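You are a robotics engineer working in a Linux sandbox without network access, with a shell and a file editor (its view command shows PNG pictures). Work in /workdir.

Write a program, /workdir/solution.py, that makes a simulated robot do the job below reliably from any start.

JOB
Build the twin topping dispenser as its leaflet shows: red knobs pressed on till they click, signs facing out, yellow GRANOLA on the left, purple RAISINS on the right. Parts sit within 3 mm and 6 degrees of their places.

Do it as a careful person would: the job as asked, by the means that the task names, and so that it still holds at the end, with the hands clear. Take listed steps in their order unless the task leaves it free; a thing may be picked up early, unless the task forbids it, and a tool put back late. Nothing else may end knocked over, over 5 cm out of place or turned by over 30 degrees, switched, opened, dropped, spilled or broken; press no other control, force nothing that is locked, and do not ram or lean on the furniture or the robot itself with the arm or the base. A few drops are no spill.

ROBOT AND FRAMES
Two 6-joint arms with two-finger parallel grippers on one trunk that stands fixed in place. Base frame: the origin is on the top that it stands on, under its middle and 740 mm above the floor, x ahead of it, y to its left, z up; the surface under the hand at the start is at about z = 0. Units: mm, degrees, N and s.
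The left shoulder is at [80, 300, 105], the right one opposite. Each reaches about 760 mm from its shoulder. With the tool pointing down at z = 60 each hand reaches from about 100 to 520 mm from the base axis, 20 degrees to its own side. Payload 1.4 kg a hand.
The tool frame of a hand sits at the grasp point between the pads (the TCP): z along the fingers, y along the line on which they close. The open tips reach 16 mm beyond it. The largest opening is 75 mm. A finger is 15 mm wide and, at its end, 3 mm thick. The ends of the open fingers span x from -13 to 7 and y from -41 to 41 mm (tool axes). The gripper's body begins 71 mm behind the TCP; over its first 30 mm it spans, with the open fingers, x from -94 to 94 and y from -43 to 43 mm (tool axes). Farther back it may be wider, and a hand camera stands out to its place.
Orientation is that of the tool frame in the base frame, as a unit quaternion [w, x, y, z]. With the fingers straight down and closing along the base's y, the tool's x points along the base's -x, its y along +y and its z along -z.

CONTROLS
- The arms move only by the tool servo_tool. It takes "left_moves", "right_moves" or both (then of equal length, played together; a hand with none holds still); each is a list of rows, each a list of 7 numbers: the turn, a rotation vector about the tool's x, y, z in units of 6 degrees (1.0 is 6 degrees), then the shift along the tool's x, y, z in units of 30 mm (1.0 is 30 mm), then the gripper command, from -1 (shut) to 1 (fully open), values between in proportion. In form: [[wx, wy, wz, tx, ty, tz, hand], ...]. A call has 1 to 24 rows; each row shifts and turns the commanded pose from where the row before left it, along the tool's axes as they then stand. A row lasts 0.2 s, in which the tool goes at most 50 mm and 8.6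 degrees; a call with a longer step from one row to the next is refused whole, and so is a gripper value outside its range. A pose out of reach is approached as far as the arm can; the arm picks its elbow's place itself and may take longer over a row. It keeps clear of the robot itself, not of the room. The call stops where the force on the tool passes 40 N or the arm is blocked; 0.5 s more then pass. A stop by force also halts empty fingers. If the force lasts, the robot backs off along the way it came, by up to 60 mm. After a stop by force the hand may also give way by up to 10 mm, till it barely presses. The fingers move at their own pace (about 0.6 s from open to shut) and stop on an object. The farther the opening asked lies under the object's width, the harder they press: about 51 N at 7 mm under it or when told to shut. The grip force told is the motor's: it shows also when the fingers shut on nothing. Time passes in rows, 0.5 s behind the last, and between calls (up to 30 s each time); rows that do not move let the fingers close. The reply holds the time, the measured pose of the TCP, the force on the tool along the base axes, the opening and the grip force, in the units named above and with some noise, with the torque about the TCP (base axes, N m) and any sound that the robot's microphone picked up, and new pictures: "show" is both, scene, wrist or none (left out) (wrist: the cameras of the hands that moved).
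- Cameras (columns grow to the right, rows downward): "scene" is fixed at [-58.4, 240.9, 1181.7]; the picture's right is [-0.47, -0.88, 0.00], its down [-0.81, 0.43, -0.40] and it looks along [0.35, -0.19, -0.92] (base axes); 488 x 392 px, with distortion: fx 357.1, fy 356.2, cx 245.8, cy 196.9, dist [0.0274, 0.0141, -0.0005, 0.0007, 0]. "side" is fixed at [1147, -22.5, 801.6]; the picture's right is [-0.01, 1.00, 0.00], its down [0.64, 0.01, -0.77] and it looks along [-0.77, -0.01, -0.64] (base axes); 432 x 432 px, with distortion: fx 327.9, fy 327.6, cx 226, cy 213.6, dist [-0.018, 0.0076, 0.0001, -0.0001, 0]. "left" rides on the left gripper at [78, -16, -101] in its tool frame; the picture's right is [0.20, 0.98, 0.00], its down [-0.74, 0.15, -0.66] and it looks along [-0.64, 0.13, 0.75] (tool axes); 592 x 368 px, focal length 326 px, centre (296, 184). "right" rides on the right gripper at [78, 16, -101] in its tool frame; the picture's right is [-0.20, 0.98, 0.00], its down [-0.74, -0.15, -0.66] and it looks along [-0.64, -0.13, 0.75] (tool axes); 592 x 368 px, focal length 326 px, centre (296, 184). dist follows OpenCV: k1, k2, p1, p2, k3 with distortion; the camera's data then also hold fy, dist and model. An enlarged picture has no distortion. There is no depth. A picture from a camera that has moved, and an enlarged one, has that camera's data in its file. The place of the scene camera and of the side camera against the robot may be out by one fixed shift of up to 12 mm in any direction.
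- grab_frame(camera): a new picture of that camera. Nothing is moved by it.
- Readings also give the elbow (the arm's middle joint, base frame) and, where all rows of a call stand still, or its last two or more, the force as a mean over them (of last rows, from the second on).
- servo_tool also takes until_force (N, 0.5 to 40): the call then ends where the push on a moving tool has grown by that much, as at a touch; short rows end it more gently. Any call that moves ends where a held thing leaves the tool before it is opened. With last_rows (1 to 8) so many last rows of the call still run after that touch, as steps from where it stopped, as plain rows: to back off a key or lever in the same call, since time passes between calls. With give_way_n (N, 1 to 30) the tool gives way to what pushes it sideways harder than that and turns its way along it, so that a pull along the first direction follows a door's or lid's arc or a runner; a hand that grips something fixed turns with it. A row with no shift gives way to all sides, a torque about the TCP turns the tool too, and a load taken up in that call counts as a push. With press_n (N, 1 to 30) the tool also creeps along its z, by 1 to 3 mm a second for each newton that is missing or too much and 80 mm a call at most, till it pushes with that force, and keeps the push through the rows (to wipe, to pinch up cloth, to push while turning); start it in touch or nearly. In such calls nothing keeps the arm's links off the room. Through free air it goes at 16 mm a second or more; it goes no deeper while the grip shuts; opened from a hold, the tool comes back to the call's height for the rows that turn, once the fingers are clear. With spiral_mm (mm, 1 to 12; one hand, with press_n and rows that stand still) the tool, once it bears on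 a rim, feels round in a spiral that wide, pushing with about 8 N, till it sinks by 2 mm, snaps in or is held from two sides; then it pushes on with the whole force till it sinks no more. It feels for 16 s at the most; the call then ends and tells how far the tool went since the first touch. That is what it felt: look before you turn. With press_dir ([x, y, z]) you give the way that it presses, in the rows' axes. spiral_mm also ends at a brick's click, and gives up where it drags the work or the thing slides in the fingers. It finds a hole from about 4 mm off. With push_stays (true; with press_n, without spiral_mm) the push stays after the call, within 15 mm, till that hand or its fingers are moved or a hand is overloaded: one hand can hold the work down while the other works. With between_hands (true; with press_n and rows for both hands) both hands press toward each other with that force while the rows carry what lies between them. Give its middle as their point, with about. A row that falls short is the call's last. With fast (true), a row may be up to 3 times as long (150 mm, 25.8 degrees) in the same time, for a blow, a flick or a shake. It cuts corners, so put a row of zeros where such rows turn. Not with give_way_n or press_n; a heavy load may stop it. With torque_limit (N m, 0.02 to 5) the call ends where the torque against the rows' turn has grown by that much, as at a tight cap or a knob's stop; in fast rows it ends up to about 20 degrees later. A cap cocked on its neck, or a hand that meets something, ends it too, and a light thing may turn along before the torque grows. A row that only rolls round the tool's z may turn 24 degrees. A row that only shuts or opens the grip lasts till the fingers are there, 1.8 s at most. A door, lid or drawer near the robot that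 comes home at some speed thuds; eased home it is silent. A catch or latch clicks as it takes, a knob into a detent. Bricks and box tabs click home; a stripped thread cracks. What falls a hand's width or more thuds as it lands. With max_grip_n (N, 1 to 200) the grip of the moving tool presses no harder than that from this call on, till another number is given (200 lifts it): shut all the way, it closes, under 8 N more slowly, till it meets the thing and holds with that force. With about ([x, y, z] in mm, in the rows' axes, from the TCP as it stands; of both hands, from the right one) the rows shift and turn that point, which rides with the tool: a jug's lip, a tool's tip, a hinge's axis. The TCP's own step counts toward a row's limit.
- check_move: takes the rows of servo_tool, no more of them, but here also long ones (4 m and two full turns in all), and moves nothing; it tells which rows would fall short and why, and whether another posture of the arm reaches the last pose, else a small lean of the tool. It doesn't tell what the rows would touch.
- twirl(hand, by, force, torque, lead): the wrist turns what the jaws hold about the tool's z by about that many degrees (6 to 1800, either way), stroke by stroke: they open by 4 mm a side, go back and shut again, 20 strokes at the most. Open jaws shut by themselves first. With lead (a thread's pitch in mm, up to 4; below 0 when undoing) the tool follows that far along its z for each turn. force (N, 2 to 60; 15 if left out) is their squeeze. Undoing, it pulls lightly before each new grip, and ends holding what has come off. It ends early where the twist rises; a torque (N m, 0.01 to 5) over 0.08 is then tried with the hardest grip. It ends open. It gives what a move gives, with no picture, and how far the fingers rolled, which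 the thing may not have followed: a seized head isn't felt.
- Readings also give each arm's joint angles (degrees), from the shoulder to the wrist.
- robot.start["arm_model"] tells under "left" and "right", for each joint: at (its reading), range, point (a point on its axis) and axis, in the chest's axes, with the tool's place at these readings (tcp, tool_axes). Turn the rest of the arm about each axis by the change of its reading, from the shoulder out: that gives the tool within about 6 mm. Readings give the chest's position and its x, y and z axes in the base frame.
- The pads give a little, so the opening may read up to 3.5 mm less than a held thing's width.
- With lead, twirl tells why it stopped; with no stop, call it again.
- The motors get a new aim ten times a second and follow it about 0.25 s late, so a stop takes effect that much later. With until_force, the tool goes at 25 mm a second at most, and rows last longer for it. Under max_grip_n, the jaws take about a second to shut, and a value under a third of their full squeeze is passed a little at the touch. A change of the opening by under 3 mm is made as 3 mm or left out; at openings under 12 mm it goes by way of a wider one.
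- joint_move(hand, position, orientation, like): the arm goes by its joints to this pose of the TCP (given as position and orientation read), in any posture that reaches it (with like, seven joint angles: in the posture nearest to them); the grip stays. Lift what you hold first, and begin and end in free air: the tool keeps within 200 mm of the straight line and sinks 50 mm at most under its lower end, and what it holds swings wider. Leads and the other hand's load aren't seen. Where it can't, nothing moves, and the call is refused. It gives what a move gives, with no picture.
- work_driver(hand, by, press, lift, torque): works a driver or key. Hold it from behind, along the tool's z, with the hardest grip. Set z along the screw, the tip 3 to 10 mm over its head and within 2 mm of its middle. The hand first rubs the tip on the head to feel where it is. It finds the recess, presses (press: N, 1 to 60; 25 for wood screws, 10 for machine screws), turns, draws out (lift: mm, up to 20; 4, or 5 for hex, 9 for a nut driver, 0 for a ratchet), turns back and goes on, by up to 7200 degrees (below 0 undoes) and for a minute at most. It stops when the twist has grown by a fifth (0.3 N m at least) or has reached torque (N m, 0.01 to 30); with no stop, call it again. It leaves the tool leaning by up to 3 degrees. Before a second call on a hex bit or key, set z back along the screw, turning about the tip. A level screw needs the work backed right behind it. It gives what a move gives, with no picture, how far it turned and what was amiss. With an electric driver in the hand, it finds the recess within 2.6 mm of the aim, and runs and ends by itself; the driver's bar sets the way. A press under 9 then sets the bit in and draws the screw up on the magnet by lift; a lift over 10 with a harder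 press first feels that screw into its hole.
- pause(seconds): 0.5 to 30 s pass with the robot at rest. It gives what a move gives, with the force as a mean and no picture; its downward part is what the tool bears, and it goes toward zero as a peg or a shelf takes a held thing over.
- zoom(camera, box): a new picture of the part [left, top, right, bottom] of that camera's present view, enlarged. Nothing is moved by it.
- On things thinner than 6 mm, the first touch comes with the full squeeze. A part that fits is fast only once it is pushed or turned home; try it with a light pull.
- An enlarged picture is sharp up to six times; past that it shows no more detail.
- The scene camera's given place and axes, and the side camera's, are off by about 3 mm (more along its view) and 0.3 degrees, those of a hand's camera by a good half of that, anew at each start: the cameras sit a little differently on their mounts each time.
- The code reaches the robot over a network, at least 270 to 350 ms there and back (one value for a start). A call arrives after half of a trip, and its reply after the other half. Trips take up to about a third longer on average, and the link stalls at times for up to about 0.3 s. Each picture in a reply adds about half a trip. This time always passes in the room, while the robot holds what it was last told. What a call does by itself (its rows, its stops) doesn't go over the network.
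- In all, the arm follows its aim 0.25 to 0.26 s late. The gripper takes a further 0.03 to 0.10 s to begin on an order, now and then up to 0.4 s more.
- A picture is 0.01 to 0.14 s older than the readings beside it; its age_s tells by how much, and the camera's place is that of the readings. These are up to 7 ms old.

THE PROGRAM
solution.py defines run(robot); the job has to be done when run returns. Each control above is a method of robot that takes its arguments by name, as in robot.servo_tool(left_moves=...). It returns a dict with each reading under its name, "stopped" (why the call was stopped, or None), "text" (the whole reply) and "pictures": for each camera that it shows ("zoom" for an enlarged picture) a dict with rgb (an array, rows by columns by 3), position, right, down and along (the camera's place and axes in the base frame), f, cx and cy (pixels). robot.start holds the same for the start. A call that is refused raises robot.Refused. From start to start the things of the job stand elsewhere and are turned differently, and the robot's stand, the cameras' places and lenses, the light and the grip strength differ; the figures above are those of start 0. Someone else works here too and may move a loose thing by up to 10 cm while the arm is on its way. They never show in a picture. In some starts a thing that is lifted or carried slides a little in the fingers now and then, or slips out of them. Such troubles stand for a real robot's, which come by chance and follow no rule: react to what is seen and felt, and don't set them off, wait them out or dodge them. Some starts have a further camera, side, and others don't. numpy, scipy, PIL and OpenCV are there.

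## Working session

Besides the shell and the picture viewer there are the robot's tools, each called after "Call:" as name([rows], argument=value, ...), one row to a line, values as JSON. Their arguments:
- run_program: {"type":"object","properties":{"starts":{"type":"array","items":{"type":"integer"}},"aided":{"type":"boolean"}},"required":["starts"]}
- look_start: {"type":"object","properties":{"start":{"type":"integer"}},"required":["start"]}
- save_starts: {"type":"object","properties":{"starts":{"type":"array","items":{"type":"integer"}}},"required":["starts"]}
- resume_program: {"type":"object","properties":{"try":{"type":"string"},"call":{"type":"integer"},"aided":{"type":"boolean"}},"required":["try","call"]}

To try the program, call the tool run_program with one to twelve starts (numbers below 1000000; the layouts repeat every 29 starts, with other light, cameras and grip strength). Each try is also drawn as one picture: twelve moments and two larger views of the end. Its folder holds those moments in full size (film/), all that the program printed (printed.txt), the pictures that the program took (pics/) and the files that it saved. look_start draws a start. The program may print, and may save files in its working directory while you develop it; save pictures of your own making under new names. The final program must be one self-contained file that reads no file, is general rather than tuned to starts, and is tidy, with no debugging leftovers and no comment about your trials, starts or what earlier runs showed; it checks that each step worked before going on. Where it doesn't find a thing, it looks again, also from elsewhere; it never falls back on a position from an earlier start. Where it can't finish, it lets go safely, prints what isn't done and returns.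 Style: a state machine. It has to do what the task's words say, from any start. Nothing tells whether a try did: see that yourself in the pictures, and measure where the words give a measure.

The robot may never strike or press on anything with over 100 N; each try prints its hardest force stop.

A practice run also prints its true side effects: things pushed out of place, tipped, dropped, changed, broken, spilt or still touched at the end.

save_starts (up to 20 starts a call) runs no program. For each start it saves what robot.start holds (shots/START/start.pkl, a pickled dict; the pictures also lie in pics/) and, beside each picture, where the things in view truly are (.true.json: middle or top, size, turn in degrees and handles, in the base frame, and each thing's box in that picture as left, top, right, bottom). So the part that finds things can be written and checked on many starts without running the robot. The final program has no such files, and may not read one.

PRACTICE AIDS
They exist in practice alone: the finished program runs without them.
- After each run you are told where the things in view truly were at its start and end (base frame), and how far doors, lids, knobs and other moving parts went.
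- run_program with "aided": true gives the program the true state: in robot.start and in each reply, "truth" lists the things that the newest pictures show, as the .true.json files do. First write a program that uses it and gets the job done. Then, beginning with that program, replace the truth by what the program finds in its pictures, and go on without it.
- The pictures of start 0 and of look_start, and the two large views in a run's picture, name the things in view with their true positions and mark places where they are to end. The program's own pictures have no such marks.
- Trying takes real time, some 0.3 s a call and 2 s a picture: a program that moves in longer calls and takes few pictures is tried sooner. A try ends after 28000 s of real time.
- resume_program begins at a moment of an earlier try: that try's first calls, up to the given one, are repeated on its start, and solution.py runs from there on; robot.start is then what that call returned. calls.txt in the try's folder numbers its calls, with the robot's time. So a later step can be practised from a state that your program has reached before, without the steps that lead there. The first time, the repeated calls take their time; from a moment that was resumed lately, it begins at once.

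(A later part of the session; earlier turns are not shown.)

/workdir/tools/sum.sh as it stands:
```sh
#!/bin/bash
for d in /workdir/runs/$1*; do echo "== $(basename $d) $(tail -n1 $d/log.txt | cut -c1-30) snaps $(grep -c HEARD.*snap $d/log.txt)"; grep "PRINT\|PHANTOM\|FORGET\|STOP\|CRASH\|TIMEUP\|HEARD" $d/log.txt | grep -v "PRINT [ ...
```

Call:
run_program(starts=[118,119,120,121,122,123,124,125,126,127], aided=true)

```text
start 118: the program ran to its end; ended at 1948 s after 1048 calls; force stops 0; side effects: none; picture: runs/045_start118/film.png
truly, at the start (base frame, mm): dispenser stand middle [328.0, -203.0, 54.0], turned -94.0 degrees; catch pan middle [198.0, 156.0, 11.0], turned 88.0 degrees; black chute middle [193.0, -15.0, 19.0], turned 2.0 degrees; wheel housing middle [325.0, 68.0, 20.0], turned 50.0 degrees; paddle wheel middle [490.0, -141.0, 21.0], turned -92.0 degrees; clear hopper middle [628.0, 91.0, 53.0], turned -20.0 degrees; granola sign middle [447.0, -224.0, 22.0], turned -90.0 degrees; hopper cover middle [464.0, 19.0, 16.0], turned -81.0 degrees; catch pan middle [330.0, -645.0, 11.0], turned 68.0 degrees; black chute middle [166.0, -430.0, 19.0], turned -15.0 degrees; wheel housing middle [156.0, -331.0, 20.0], turned -163.0 degrees; paddle wheel middle [482.0, -308.0, 21.0], turned -88.0 degrees; clear hopper middle [534.0, -555.0, 53.0], turned -18.0 degrees; raisins sign middle [499.0, -225.0, 22.0], turned -90.0 degrees; hopper cover middle [311.0, -469.0, 16.0], turned 104.0 degrees; red knob middle [80.0, -81.0, 15.0], turned -144.0 degrees
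truly, at the end (base frame, mm): dispenser stand middle [328.0, -203.0, 54.0], turned -94.0 degrees; catch pan middle [296.0, -266.0, 21.0], turned -94.0 degrees; black chute middle [323.0, -269.0, 76.0], turned -63.0 degrees; wheel housing middle [332.0, -138.0, 115.0], turned -94.0 degrees; paddle wheel middle [321.0, -138.0, 127.0], turned -94.0 degrees; clear hopper middle [319.0, -269.0, 180.0], turned -94.0 degrees; granola sign middle [283.0, -132.0, 213.0], turned -94.0 degrees; hopper cover middle [322.0, -268.0, 241.0], turned -94.0 degrees; catch pan middle [306.0, -135.0, 21.0], turned -94.0 degrees; black chute middle [332.0, -138.0, 76.0], turned 74.0 degrees; wheel housing middle [323.0, -269.0, 115.0], turned 86.0 degrees; paddle wheel middle [313.0, -269.0, 127.0], turned -94.0 degrees; clear hopper middle [329.0, -137.0, 180.0], turned -94.0 degrees; raisins sign middle [273.0, -265.0, 213.0], turned -93.0 degrees; hopper cover middle [332.0, -136.0, 241.0], turned 176.0 degrees; red knob middle [279.0, -134.0, 127.0], turned -93.0 degrees
placed 16 cpu 534 calls 1048

start 119: the program ran to its end; ended at 1752 s after 1058 calls; force stops 0; side effects: none; picture: runs/045_start119/film.png
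truly, at the start (base frame, mm): dispenser stand middle [233.0, 67.0, 54.0], turned -177.0 degrees; catch pan middle [385.0, 440.0, 11.0], turned 174.0 degrees; black chute middle [185.0, 254.0, 19.0], turned 143.0 degrees; wheel housing middle [377.0, 317.0, 20.0], turned -92.0 degrees; paddle wheel middle [466.0, 188.0, 21.0], turned -81.0 degrees; clear hopper middle [555.0, 510.0, 53.0], turned -149.0 degrees; granola sign middle [437.0, 72.0, 22.0], turned -67.0 degrees; hopper cover middle [485.0, 295.0, 16.0], turned -90.0 degrees; catch pan middle [326.0, -196.0, 11.0], turned -105.0 degrees; black chute middle [277.0, -83.0, 19.0], turned 52.0 degrees; wheel housing middle [178.0, -160.0, 20.0], turned -173.0 degrees; paddle wheel middle [482.0, -14.0, 21.0], turned -85.0 degrees; clear hopper middle [455.0, -343.0, 53.0], turned -122.0 degrees; raisins sign middle [484.0, 93.0, 22.0], turned -67.0 degrees; hopper cover middle [485.0, -115.0, 16.0], turned -90.0 degrees; red knob middle [203.0, 373.0, 15.0], turned 22.0 degrees
truly, at the end (base frame, mm): dispenser stand middle [233.0, 67.0, 54.0], turned -177.0 degrees; catch pan middle [166.0, 90.0, 21.0], turned -176.0 degrees; black chute middle [297.0, 70.0, 76.0], turned 172.0 degrees; wheel housing middle [168.0, 64.0, 115.0], turned -176.0 degrees; paddle wheel middle [168.0, 74.0, 127.0], turned -176.0 degrees; clear hopper middle [301.0, 78.0, 179.0], turned -177.0 degrees; granola sign middle [298.0, 126.0, 211.0], turned -177.0 degrees; hopper cover middle [169.0, 64.0, 241.0], turned -176.0 degrees; catch pan middle [298.0, 98.0, 21.0], turned -176.0 degrees; black chute middle [166.0, 64.0, 76.0], turned 103.0 degrees; wheel housing middle [300.0, 72.0, 114.0], turned -177.0 degrees; paddle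 wheel middle [300.0, 82.0, 126.0], turned -177.0 degrees; clear hopper middle [168.0, 67.0, 180.0], turned -176.0 degrees; raisins sign middle [166.0, 114.0, 213.0], turned -175.0 degrees; hopper cover middle [302.0, 75.0, 241.0], turned -87.0 degrees; red knob middle [297.0, 125.0, 125.0], turned 6.0 degrees
placed 16 cpu 337 calls 1058

start 120: the program ran to its end; ended at 1722 s after 940 calls; force stops 0; side effects: none; picture: runs/045_start120/film.png
truly, at the start (base frame, mm): dispenser stand middle [342.0, -323.0, 54.0], turned -94.0 degrees; catch pan middle [302.0, 66.0, 11.0], turned -61.0 degrees; black chute middle [165.0, -281.0, 19.0], turned -13.0 degrees; wheel housing middle [234.0, -97.0, 20.0], turned -37.0 degrees; paddle wheel middle [492.0, -212.0, 21.0], turned -89.0 degrees; clear hopper middle [534.0, 55.0, 53.0], turned 99.0 degrees; granola sign middle [460.0, -287.0, 22.0], turned -91.0 degrees; hopper cover middle [401.0, -105.0, 16.0], turned -167.0 degrees; catch pan middle [378.0, -700.0, 11.0], turned 115.0 degrees; black chute middle [213.0, -588.0, 19.0], turned 161.0 degrees; wheel housing middle [337.0, -534.0, 20.0], turned -154.0 degrees; paddle wheel middle [485.0, -410.0, 21.0], turned -90.0 degrees; clear hopper middle [591.0, -628.0, 53.0], turned -178.0 degrees; raisins sign middle [512.0, -288.0, 22.0], turned -91.0 degrees; hopper cover middle [493.0, -509.0, 16.0], turned -178.0 degrees; red knob middle [43.0, -140.0, 15.0], turned -47.0 degrees
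truly, at the end (base frame, mm): dispenser stand middle [342.0, -323.0, 54.0], turned -94.0 degrees; catch pan middle [310.0, -387.0, 21.0], turned -94.0 degrees; black chute middle [337.0, -389.0, 76.0], turned 74.0 degrees; wheel housing middle [338.0, -389.0, 115.0], turned -94.0 degrees; paddle wheel middle [336.0, -257.0, 127.0], turned -93.0 degrees; clear hopper middle [335.0, -389.0, 180.0], turned -94.0 degrees; granola sign middle [296.0, -252.0, 213.0], turned -93.0 degrees; hopper cover middle [338.0, -389.0, 241.0], turned 176.0 degrees; catch pan middle [319.0, -256.0, 21.0], turned -93.0 degrees; black chute middle [347.0, -256.0, 76.0], turned -138.0 degrees; wheel housing middle [347.0, -257.0, 115.0], turned -94.0 degrees; paddle wheel middle [328.0, -389.0, 127.0], turned -95.0 degrees; clear hopper middle [343.0, -256.0, 180.0], turned -94.0 degrees; raisins sign middle [288.0, -386.0, 213.0], turned -95.0 degrees; hopper cover middle [347.0, -258.0, 241.0], turned 176.0 degrees; red knob middle [294.0, -255.0, 127.0], turned -94.0 degrees
placed 16 cpu 399 calls 940

start 121: the program ran to its end; ended at 1864 s after 1175 calls; force stops 0; side effects: none; picture: runs/045_start121/film.png
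truly, at the start (base frame, mm): dispenser stand middle [302.0, -46.0, 54.0], turned -89.0 degrees; catch pan middle [231.0, 361.0, 11.0], turned -84.0 degrees; black chute middle [34.0, 157.0, 19.0], turned -93.0 degrees; wheel housing middle [243.0, 142.0, 20.0], turned 11.0 degrees; paddle wheel middle [458.0, 101.0, 21.0], turned -106.0 degrees; clear hopper middle [559.0, 331.0, 53.0], turned 17.0 degrees; granola sign middle [447.0, 7.0, 22.0], turned -105.0 degrees; hopper cover middle [390.0, 213.0, 16.0], turned -23.0 degrees; catch pan middle [189.0, -403.0, 11.0], turned 99.0 degrees; black chute middle [481.0, -242.0, 19.0], turned 91.0 degrees; wheel housing middle [218.0, -238.0, 20.0], turned -110.0 degrees; paddle wheel middle [480.0, -172.0, 21.0], turned -89.0 degrees; clear hopper middle [435.0, -366.0, 53.0], turned 78.0 degrees; raisins sign middle [497.0, -7.0, 22.0], turned -105.0 degrees; hopper cover middle [620.0, -419.0, 16.0], turned 64.0 degrees; red knob middle [93.0, -5.0, 15.0], turned -3.0 degrees
truly, at the end (base frame, mm): dispenser stand middle [303.0, -47.0, 54.0], turned -89.0 degrees; catch pan middle [277.0, -114.0, 21.0], turned -89.0 degrees; black chute middle [305.0, -112.0, 76.0], turned 166.0 degrees; wheel housing middle [300.0, 20.0, 115.0], turned 91.0 degrees; paddle wheel middle [290.0, 19.0, 127.0], turned -89.0 degrees; clear hopper middle [301.0, -113.0, 180.0], turned -89.0 degrees; granola sign middle [251.0, 18.0, 213.0], turned -89.0 degrees; hopper cover middle [306.0, -113.0, 241.0], turned -88.0 degrees; catch pan middle [274.0, 19.0, 21.0], turned -89.0 degrees; black chute middle [300.0, 20.0, 76.0], turned 151.0 degrees; wheel housing middle [304.0, -112.0, 115.0], turned -89.0 degrees; paddle wheel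 middle [292.0, -112.0, 127.0], turned -89.0 degrees; clear hopper middle [297.0, 20.0, 180.0], turned -89.0 degrees; raisins sign middle [255.0, -114.0, 213.0], turned -89.0 degrees; hopper cover middle [301.0, 20.0, 241.0], turned 91.0 degrees; red knob middle [249.0, -112.0, 126.0], turned 92.0 degrees
placed 16 cpu 310 calls 1175

start 122: the program ran to its end; ended at 1629 s after 946 calls; force stops 0; side effects: none; picture: runs/045_start122/film.png
truly, at the start (base frame, mm): dispenser stand middle [327.0, -163.0, 54.0], turned -80.0 degrees; catch pan middle [363.0, 225.0, 11.0], turned 91.0 degrees; black chute middle [265.0, 91.0, 19.0], turned 5.0 degrees; wheel housing middle [170.0, 207.0, 20.0], turned 67.0 degrees; paddle wheel middle [379.0, 71.0, 21.0], turned -127.0 degrees; clear hopper middle [525.0, 263.0, 53.0], turned 82.0 degrees; granola sign middle [467.0, -124.0, 22.0], turned -91.0 degrees; hopper cover middle [492.0, 92.0, 16.0], turned -88.0 degrees; catch pan middle [289.0, -399.0, 11.0], turned 22.0 degrees; black chute middle [179.0, -140.0, 19.0], turned -93.0 degrees; wheel housing middle [106.0, -436.0, 20.0], turned 34.0 degrees; paddle wheel middle [493.0, -215.0, 21.0], turned -94.0 degrees; clear hopper middle [522.0, -556.0, 53.0], turned -101.0 degrees; raisins sign middle [519.0, -124.0, 22.0], turned -91.0 degrees; hopper cover middle [481.0, -420.0, 16.0], turned -157.0 degrees; red knob middle [142.0, -54.0, 15.0], turned -71.0 degrees
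truly, at the end (base frame, mm): dispenser stand middle [327.0, -163.0, 54.0], turned -80.0 degrees; catch pan middle [289.0, -103.0, 21.0], turned -79.0 degrees; black chute middle [339.0, -227.0, 76.0], turned -46.0 degrees; wheel housing middle [315.0, -98.0, 115.0], turned 100.0 degrees; paddle wheel middle [304.0, -99.0, 127.0], turned -80.0 degrees; clear hopper middle [311.0, -99.0, 180.0], turned -80.0 degrees; granola sign middle [266.0, -107.0, 213.0], turned -80.0 degrees; hopper cover middle [338.0, -227.0, 241.0], turned -80.0 degrees; catch pan middle [311.0, -234.0, 21.0], turned -81.0 degrees; black chute middle [316.0, -97.0, 76.0], turned -100.0 degrees; wheel housing middle [338.0, -228.0, 115.0], turned -80.0 degrees; paddle wheel middle [328.0, -231.0, 127.0], turned -79.0 degrees; clear hopper middle [335.0, -228.0, 180.0], turned -80.0 degrees; raisins sign middle [289.0, -236.0, 213.0], turned -81.0 degrees; hopper cover middle [316.0, -99.0, 241.0], turned -81.0 degrees; red knob middle [286.0, -239.0, 127.0], turned -79.0 degrees
placed 16 cpu 375 calls 946

start 123: the program ran to its end; ended at 1700 s after 1073 calls; force stops 0; side effects: none; picture: runs/045_start123/film.png
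truly, at the start (base frame, mm): dispenser stand middle [267.0, -58.0, 54.0], turned -83.0 degrees; catch pan middle [256.0, 312.0, 11.0], turned -17.0 degrees; black chute middle [144.0, 128.0, 19.0], turned 179.0 degrees; wheel housing middle [33.0, 122.0, 20.0], turned 98.0 degrees; paddle wheel middle [450.0, 14.0, 21.0], turned -109.0 degrees; clear hopper middle [517.0, 269.0, 53.0], turned -74.0 degrees; granola sign middle [403.0, -77.0, 22.0], turned -95.0 degrees; hopper cover middle [334.0, 157.0, 16.0], turned -90.0 degrees; catch pan middle [358.0, -515.0, 11.0], turned -90.0 degrees; black chute middle [2.0, -167.0, 19.0], turned 93.0 degrees; wheel housing middle [203.0, -276.0, 20.0], turned 152.0 degrees; paddle wheel middle [447.0, -166.0, 21.0], turned -91.0 degrees; clear hopper middle [550.0, -401.0, 53.0], turned -112.0 degrees; raisins sign middle [455.0, -82.0, 22.0], turned -95.0 degrees; hopper cover middle [448.0, -260.0, 16.0], turned -90.0 degrees; red knob middle [66.0, -74.0, 15.0], turned 25.0 degrees
truly, at the end (base frame, mm): dispenser stand middle [268.0, -58.0, 54.0], turned -83.0 degrees; catch pan middle [234.0, 3.0, 21.0], turned -84.0 degrees; black chute middle [259.0, 6.0, 76.0], turned -159.0 degrees; wheel housing middle [260.0, 7.0, 115.0], turned -83.0 degrees; paddle wheel middle [249.0, 6.0, 127.0], turned -83.0 degrees; clear hopper middle [256.0, 6.0, 180.0], turned -83.0 degrees; granola sign middle [209.0, 1.0, 213.0], turned -84.0 degrees; hopper cover middle [260.0, 6.0, 241.0], turned -83.0 degrees; catch pan middle [249.0, -126.0, 21.0], turned -84.0 degrees; black chute middle [277.0, -124.0, 76.0], turned -130.0 degrees; wheel housing middle [275.0, -124.0, 115.0], turned 96.0 degrees; paddle wheel middle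 [264.0, -126.0, 127.0], turned -84.0 degrees; clear hopper middle [272.0, -125.0, 180.0], turned -84.0 degrees; raisins sign middle [226.0, -130.0, 213.0], turned -84.0 degrees; hopper cover middle [277.0, -126.0, 241.0], turned -84.0 degrees; red knob middle [222.0, -130.0, 126.0], turned -85.0 degrees
placed 16 cpu 246 calls 1073

start 124: the program ran to its end; ended at 1783 s after 1102 calls; force stops 0; side effects: none; picture: runs/045_start124/film.png
truly, at the start (base frame, mm): dispenser stand middle [344.0, -24.0, 54.0], turned -89.0 degrees; catch pan middle [321.0, 359.0, 11.0], turned 33.0 degrees; black chute middle [201.0, 227.0, 19.0], turned -178.0 degrees; wheel housing middle [334.0, 197.0, 20.0], turned 138.0 degrees; paddle wheel middle [488.0, 110.0, 21.0], turned -83.0 degrees; clear hopper middle [632.0, 378.0, 53.0], turned -164.0 degrees; granola sign middle [459.0, -10.0, 22.0], turned -90.0 degrees; hopper cover middle [476.0, 224.0, 16.0], turned -96.0 degrees; catch pan middle [356.0, -294.0, 11.0], turned -140.0 degrees; black chute middle [188.0, 66.0, 19.0], turned 97.0 degrees; wheel housing middle [547.0, -242.0, 20.0], turned -158.0 degrees; paddle wheel middle [491.0, -139.0, 21.0], turned -92.0 degrees; clear hopper middle [557.0, -445.0, 53.0], turned 13.0 degrees; raisins sign middle [511.0, -10.0, 22.0], turned -90.0 degrees; hopper cover middle [161.0, -160.0, 16.0], turned -141.0 degrees; red knob middle [96.0, 111.0, 15.0], turned 62.0 degrees
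truly, at the end (base frame, mm): dispenser stand middle [344.0, -24.0, 54.0], turned -89.0 degrees; catch pan middle [318.0, -91.0, 21.0], turned -90.0 degrees; black chute middle [341.0, 41.0, 76.0], turned -164.0 degrees; wheel housing middle [344.0, -91.0, 115.0], turned 91.0 degrees; paddle wheel middle [331.0, 42.0, 127.0], turned -89.0 degrees; clear hopper middle [338.0, 42.0, 180.0], turned -89.0 degrees; granola sign middle [291.0, 41.0, 213.0], turned -90.0 degrees; hopper cover middle [344.0, -92.0, 241.0], turned -178.0 degrees; catch pan middle [315.0, 41.0, 21.0], turned -89.0 degrees; black chute middle [344.0, -91.0, 76.0], turned 110.0 degrees; wheel housing middle [342.0, 42.0, 115.0], turned -88.0 degrees; paddle wheel middle [333.0, -92.0, 127.0], turned -89.0 degrees; clear hopper middle [340.0, -91.0, 180.0], turned -88.0 degrees; raisins sign middle [294.0, -93.0, 213.0], turned -87.0 degrees; hopper cover middle [341.0, 41.0, 241.0], turned -89.0 degrees; red knob middle [288.0, 41.0, 127.0], turned 90.0 degrees
placed 16 cpu 394 calls 1102

start 125: the program ran to its end; ended at 1770 s after 1034 calls; force stops 0; side effects: none; picture: runs/045_start125/film.png
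truly, at the start (base frame, mm): dispenser stand middle [306.0, -353.0, 54.0], turned 87.0 degrees; catch pan middle [308.0, 55.0, 11.0], turned -82.0 degrees; black chute middle [228.0, -145.0, 19.0], turned 49.0 degrees; wheel housing middle [82.0, -109.0, 20.0], turned -75.0 degrees; paddle wheel middle [452.0, -210.0, 21.0], turned -84.0 degrees; clear hopper middle [594.0, 32.0, 53.0], turned -83.0 degrees; granola sign middle [426.0, -292.0, 22.0], turned -93.0 degrees; hopper cover middle [463.0, -107.0, 16.0], turned 0.0 degrees; catch pan middle [216.0, -752.0, 11.0], turned 170.0 degrees; black chute middle [116.0, -592.0, 19.0], turned 178.0 degrees; wheel housing middle [158.0, -370.0, 20.0], turned -105.0 degrees; paddle wheel middle [456.0, -456.0, 21.0], turned -72.0 degrees; clear hopper middle [607.0, -664.0, 53.0], turned -126.0 degrees; raisins sign middle [478.0, -295.0, 22.0], turned -93.0 degrees; hopper cover middle [399.0, -581.0, 16.0], turned -112.0 degrees; red knob middle [255.0, -41.0, 15.0], turned -81.0 degrees
truly, at the end (base frame, mm): dispenser stand middle [306.0, -353.0, 54.0], turned 87.0 degrees; catch pan middle [337.0, -288.0, 21.0], turned 87.0 degrees; black chute middle [302.0, -418.0, 76.0], turned 16.0 degrees; wheel housing middle [311.0, -286.0, 115.0], turned -93.0 degrees; paddle wheel middle [321.0, -287.0, 127.0], turned 87.0 degrees; clear hopper middle [305.0, -419.0, 180.0], turned 87.0 degrees; granola sign middle [352.0, -421.0, 213.0], turned 87.0 degrees; hopper cover middle [301.0, -419.0, 241.0], turned -3.0 degrees; catch pan middle [330.0, -420.0, 21.0], turned 88.0 degrees; black chute middle [309.0, -287.0, 76.0], turned -110.0 degrees; wheel housing middle [302.0, -419.0, 115.0], turned -93.0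 degrees; paddle wheel middle [310.0, -419.0, 127.0], turned 87.0 degrees; clear hopper middle [314.0, -286.0, 180.0], turned 87.0 degrees; raisins sign middle [361.0, -290.0, 213.0], turned 87.0 degrees; hopper cover middle [311.0, -286.0, 241.0], turned -93.0 degrees; red knob middle [363.0, -289.0, 127.0], turned -93.0 degrees
placed 16 cpu 452 calls 1034

start 126: the program ran to its end; ended at 1591 s after 937 calls; force stops 0; side effects: none; picture: runs/045_start126/film.png
truly, at the start (base frame, mm): dispenser stand middle [226.0, -101.0, 54.0], turned -104.0 degrees; catch pan middle [310.0, 204.0, 11.0], turned -82.0 degrees; black chute middle [135.0, 141.0, 19.0], turned -38.0 degrees; wheel housing middle [289.0, 313.0, 20.0], turned 173.0 degrees; paddle wheel middle [451.0, -10.0, 21.0], turned -93.0 degrees; clear hopper middle [522.0, 259.0, 53.0], turned 153.0 degrees; granola sign middle [414.0, -119.0, 22.0], turned -72.0 degrees; hopper cover middle [460.0, 92.0, 16.0], turned 107.0 degrees; catch pan middle [467.0, -521.0, 11.0], turned -52.0 degrees; black chute middle [298.0, -331.0, 19.0], turned 95.0 degrees; wheel housing middle [228.0, -498.0, 20.0], turned 140.0 degrees; paddle wheel middle [412.0, -207.0, 21.0], turned -100.0 degrees; clear hopper middle [626.0, -468.0, 53.0], turned -55.0 degrees; raisins sign middle [463.0, -103.0, 22.0], turned -72.0 degrees; hopper cover middle [409.0, -328.0, 16.0], turned -21.0 degrees; red knob middle [241.0, 82.0, 15.0], turned -86.0 degrees
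truly, at the end (base frame, mm): dispenser stand middle [226.0, -101.0, 54.0], turned -104.0 degrees; catch pan middle [217.0, -30.0, 21.0], turned -104.0 degrees; black chute middle [242.0, -38.0, 76.0], turned -39.0 degrees; wheel housing middle [242.0, -38.0, 115.0], turned 76.0 degrees; paddle wheel middle [231.0, -36.0, 127.0], turned -104.0 degrees; clear hopper middle [207.0, -165.0, 180.0], turned -104.0 degrees; granola sign middle [193.0, -28.0, 213.0], turned -104.0 degrees; hopper cover middle [210.0, -165.0, 242.0], turned 76.0 degrees; catch pan middle [184.0, -158.0, 21.0], turned -104.0 degrees; black chute middle [211.0, -165.0, 76.0], turned 171.0 degrees; wheel housing middle [210.0, -166.0, 115.0], turned -104.0 degrees; paddle wheel middle [198.0, -164.0, 127.0], turned -104.0 degrees; clear hopper middle [238.0, -38.0, 180.0], turned -104.0 degrees; raisins sign middle [162.0, -155.0, 213.0], turned -104.0 degrees; hopper cover middle [242.0, -40.0, 241.0], turned 76.0 degrees; red knob middle [190.0, -25.0, 127.0], turned -104.0 degrees
placed 16 cpu 315 calls 937

start 127: the program ran to its end; ended at 1596 s after 1000 calls; force stops 0; side effects: none; picture: runs/045_start127/film.png
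truly, at the start (base frame, mm): dispenser stand middle [258.0, 0.0, 54.0], turned -93.0 degrees; catch pan middle [239.0, 243.0, 11.0], turned 99.0 degrees; black chute middle [180.0, -204.0, 19.0], turned 27.0 degrees; wheel housing middle [405.0, 302.0, 20.0], turned 135.0 degrees; paddle wheel middle [447.0, 49.0, 21.0], turned -85.0 degrees; clear hopper middle [601.0, 254.0, 53.0], turned -86.0 degrees; granola sign middle [379.0, -37.0, 22.0], turned -88.0 degrees; hopper cover middle [440.0, 143.0, 16.0], turned -94.0 degrees; catch pan middle [133.0, -449.0, 11.0], turned 179.0 degrees; black chute middle [365.0, -399.0, 19.0], turned 46.0 degrees; wheel housing middle [277.0, -267.0, 20.0], turned 106.0 degrees; paddle wheel middle [410.0, -143.0, 21.0], turned -108.0 degrees; clear hopper middle [494.0, -451.0, 53.0], turned 30.0 degrees; raisins sign middle [431.0, -36.0, 22.0], turned -88.0 degrees; hopper cover middle [432.0, -269.0, 16.0], turned -82.0 degrees; red knob middle [121.0, -27.0, 15.0], turned 137.0 degrees
truly, at the end (base frame, mm): dispenser stand middle [259.0, 0.0, 54.0], turned -93.0 degrees; catch pan middle [228.0, -66.0, 21.0], turned -91.0 degrees; black chute middle [256.0, -65.0, 76.0], turned 8.0 degrees; wheel housing middle [261.0, 66.0, 115.0], turned 87.0 degrees; paddle wheel middle [250.0, 67.0, 127.0], turned -92.0 degrees; clear hopper middle [256.0, 66.0, 180.0], turned -93.0 degrees; granola sign middle [209.0, 69.0, 213.0], turned -92.0 degrees; hopper cover middle [255.0, -67.0, 241.0], turned -93.0 degrees; catch pan middle [235.0, 67.0, 21.0], turned -92.0 degrees; black chute middle [260.0, 66.0, 76.0], turned 149.0 degrees; wheel housing middle [255.0, -67.0, 115.0], turned 87.0 degrees; paddle wheel middle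 [244.0, -66.0, 127.0], turned -94.0 degrees; clear hopper middle [251.0, -67.0, 180.0], turned -92.0 degrees; raisins sign middle [204.0, -66.0, 213.0], turned -93.0 degrees; hopper cover middle [259.0, 66.0, 241.0], turned -3.0 degrees; red knob middle [201.0, -64.0, 127.0], turned -92.0 degrees
placed 16 cpu 272 calls 1000
```

```bash
cd /workdir; tools/sum.sh 045 14
```

```text
== 045_start118 1948.1 c1048 RSS 275 MB snaps 2
   9.8 c11   ADD pan [178.4 140.0  10.7] 1.28 PHANTOM?
 949.8 c483 PRINT approach: the knob isn't where it was
 949.8 c483   FORGET knob [  42.5 -471.2   14.5]
 978.8 c500 PRINT confirm: the knob isn't where it was
 978.8 c500   FORGET knob [ 261.5 -805.7   14.5]
== 045_start119 1751.4 c1058 RSS 274 MB snaps 2
   9.7 c10   ADD pan [396.8 412.2  10.8] 1.25 PHANTOM?
 270.9 c128 PRINT carry: the pan is held the other way round
== 045_start120 1722.2 c940 RSS 274 MB snaps 2
 495.8 c277 PRINT approach: the housing isn't where it was
 495.8 c277   FORGET housing [251.3 -93.8  20.0]
== 045_start121 1863.4 c1175 RSS 267 MB snaps 2
 568.7 c292 PRINT grasp: the move stopped: out of reach
 663.4 c341 PRINT approach: the move stopped: out of reach
 708.8 c364 PRINT grasp: the move stopped: out of reach
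 710.8 c366 PRINT back_off: the move stopped: out of reach
 712.7 c368 PRINT back_off: the move stopped: out of reach
 751.6 c387 PRINT approach: the move stopped: out of reach
== 045_start122 1629.1 c946 RSS 285 MB snaps 2
== 045_start123 1699.5 c1073 RSS 278 MB snaps 2
 177.0 c69 PRINT approach: the pan isn't where it was
 177.0 c69   FORGET pan [264.5 311.2  10.7]
 510.5 c264 PRINT approach: the move stopped: out of reach
== 045_start124 1782.4 c1102 RSS 269 MB snaps 2
 183.2 c71 STOP stopped in row 7 (left hand): the held thing left the tool; the commanded pose is now the measured one
 183.2 c71 PRINT carry: the move stopped: stopped in row 7 (left hand): the held thing left the tool; the commanded pose is now the measured
 183.2 c71   FORGET pan [ 249.8 -205.0  121.9]
 262.8 c107 STOP stopped in row 1 (right hand): the held thing left the tool; the commanded pose is now the measured one
 262.8 c107 PRINT carry: the move stopped: stopped in row 1 (right hand): the held thing left the tool; the commanded pose is now the measur
 262.8 c107   FORGET pan [ 259.6 -238.9   30.4]
 551.1 c254 PRINT set_down: the pan is held the other way round
== 045_start125 1769.4 c1034 RSS 276 MB snaps 2
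   9.5 c11   ADD raisins [ 481.4 -269.1   22.0] 1.21 PHANTOM?
== 045_start126 1590.7 c937 RSS 294 MB snaps 2
== 045_start127 1595.6 c1000 RSS 278 MB snaps 2
 699.6 c449 PRINT grasp: the left arm is held back
```

```bash
cd /workdir; grep "END\|PRINT [a-z]* [01]: " runs/045_start119/log.txt | cut -c1-150 | sed 's/  */ /g'
```

```text
 226.1 c107 PRINT pan 0: [ 0.8 0.1 -0.7 0.4 0.5 0.0] TRUE [-0.5 -0.9 0.5] yaw 1 tilt 0
 469.4 c236 PRINT pan 1: [ 0.4 0.4 0.3 -1.1 -17.0 -0.3] TRUE [ -0.2 -17.9 0.5] yaw 1 tilt 0
 493.1 c253 PRINT pan 1: [ 0.7 0.6 -0.2 -0.1 0.3 -0.3] TRUE [-0.3 0.1 0.5] yaw 1 tilt 0
 548.7 c291 PRINT chute 1: [ 0.2 -0.1 0.0 0.9 -0.7 -0.2] TRUE [ 1.1 -0.5 -0.4] yaw 10 tilt 0
 616.6 c333 PRINT chute 0: [-0.1 -0.1 -0.0 1.0 0.5 -0.4] TRUE [ 0.9 0.4 -0.4] yaw -10 tilt 0
 675.9 c371 PRINT housing 1: [ 0.0 -0.1 -0.0 0.6 -0.4 -0.3] TRUE [ 1.1 -0.5 -0.4] yaw 0 tilt 0
 739.7 c414 PRINT housing 0: [ 0.1 -0.1 0.2 -0.4 0.6 -0.2] TRUE [-0.1 0.5 -0.4] yaw 0 tilt 0
 795.0 c456 PRINT wheel 1: [ 0.2 -0.0 0.1 -0.7 0.5 -0.1] TRUE [ 0.6 1. -0.6] yaw 0 tilt 90
 841.6 c491 PRINT wheel 0: [ 0.5 -0.0 -0.1 -0.6 -0.1 -0.2] TRUE [-0.6 -0. -0.6] yaw 0 tilt 90
1220.6 c704 PRINT hopper 0: [ 1.3 -1.4 -0.1 -0.6 -0.7 0.1] TRUE [-3.5 -4.5 -1.6] yaw 0 tilt 2
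1333.8 c767 PRINT hopper 1: [ 0.0 0.3 -0.0 -0.5 -0.2 -0.0] TRUE [-1.1 -0.5 -0.6] yaw 1 tilt 0
1445.8 c841 PRINT raisins 1: [-0.4 -0.1 1.0 -1.2 -0.6 -0.3] TRUE [-1.6 0.3 0. ] yaw 1 tilt 0
1555.1 c909 PRINT granola 0: [ 0.8 -1.5 0.3 0.4 -1.0 0.7] TRUE [-4. -4.7 -2. ] yaw 0 tilt 3
1604.0 c945 PRINT cover 1: [ 0.1 0.1 0.1 -0.6 -0.6 0.1] TRUE [-1.9 -0.4 -1.1] yaw 1 tilt 0
1665.4 c992 PRINT cover 0: [ 1.7 -1.6 0.6 -2.5 -2.6 -0.3] TRUE [-5.4 -6.3 -1.1] yaw 0 tilt 2
1711.4 c1034 PRINT cover 0: [ 1.3 -1.4 0.4 -0.1 -1.2 0.1] TRUE [-3.3 -4.4 -1.1] yaw 0 tilt 2
1751.4 c1058 END pan 0 [-0.5 0.4 -0.3] 0.5
1751.4 c1058 END pan 1 [-0.5 0.8 -0.3] 0.5
1751.4 c1058 END wheel 0 [-1.6 -0.8 -0.6] 1.3
1751.4 c1058 END wheel 1 [-1.7 -0.3 -0.3] 0.2
1751.4 c1058 END knob 0 [-1.3 -0.4 -1.8] 1.9
1751.4 c1058 END knob 1 [-0.7 0.6 -0.8] 0.4
1751.4 c1058 END granola 0 [-2.7 -3.6 -2.2] 2.0
1751.4 c1058 END raisins 1 [-1.0 0.4 -0.6] 1.3
1751.4 c1058 END housing 0 [-0.7 -0.4 -1.2] 1.9
1751.4 c1058 END housing 1 [-0.4 -0.0 -1.0] 0.5
1751.4 c1058 END cover 0 [-2.1 -3.4 -0.3] 2.0
1751.4 c1058 END cover 1 [-1.2 -0.2 -0.1] 0.5
1751.4 c1058 END chute 1 [ 0.8 -0.2 -0.3] 0.1
1751.4 c1058 END chute 0 [0.7 1.5 0.3] 0.1
1751.4 c1058 END hopper 0 [-0.7 -1.3 -0.3] 2.4
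1751.4 c1058 END hopper 1 [-0.9 0.6 -0.1] 0.7
```

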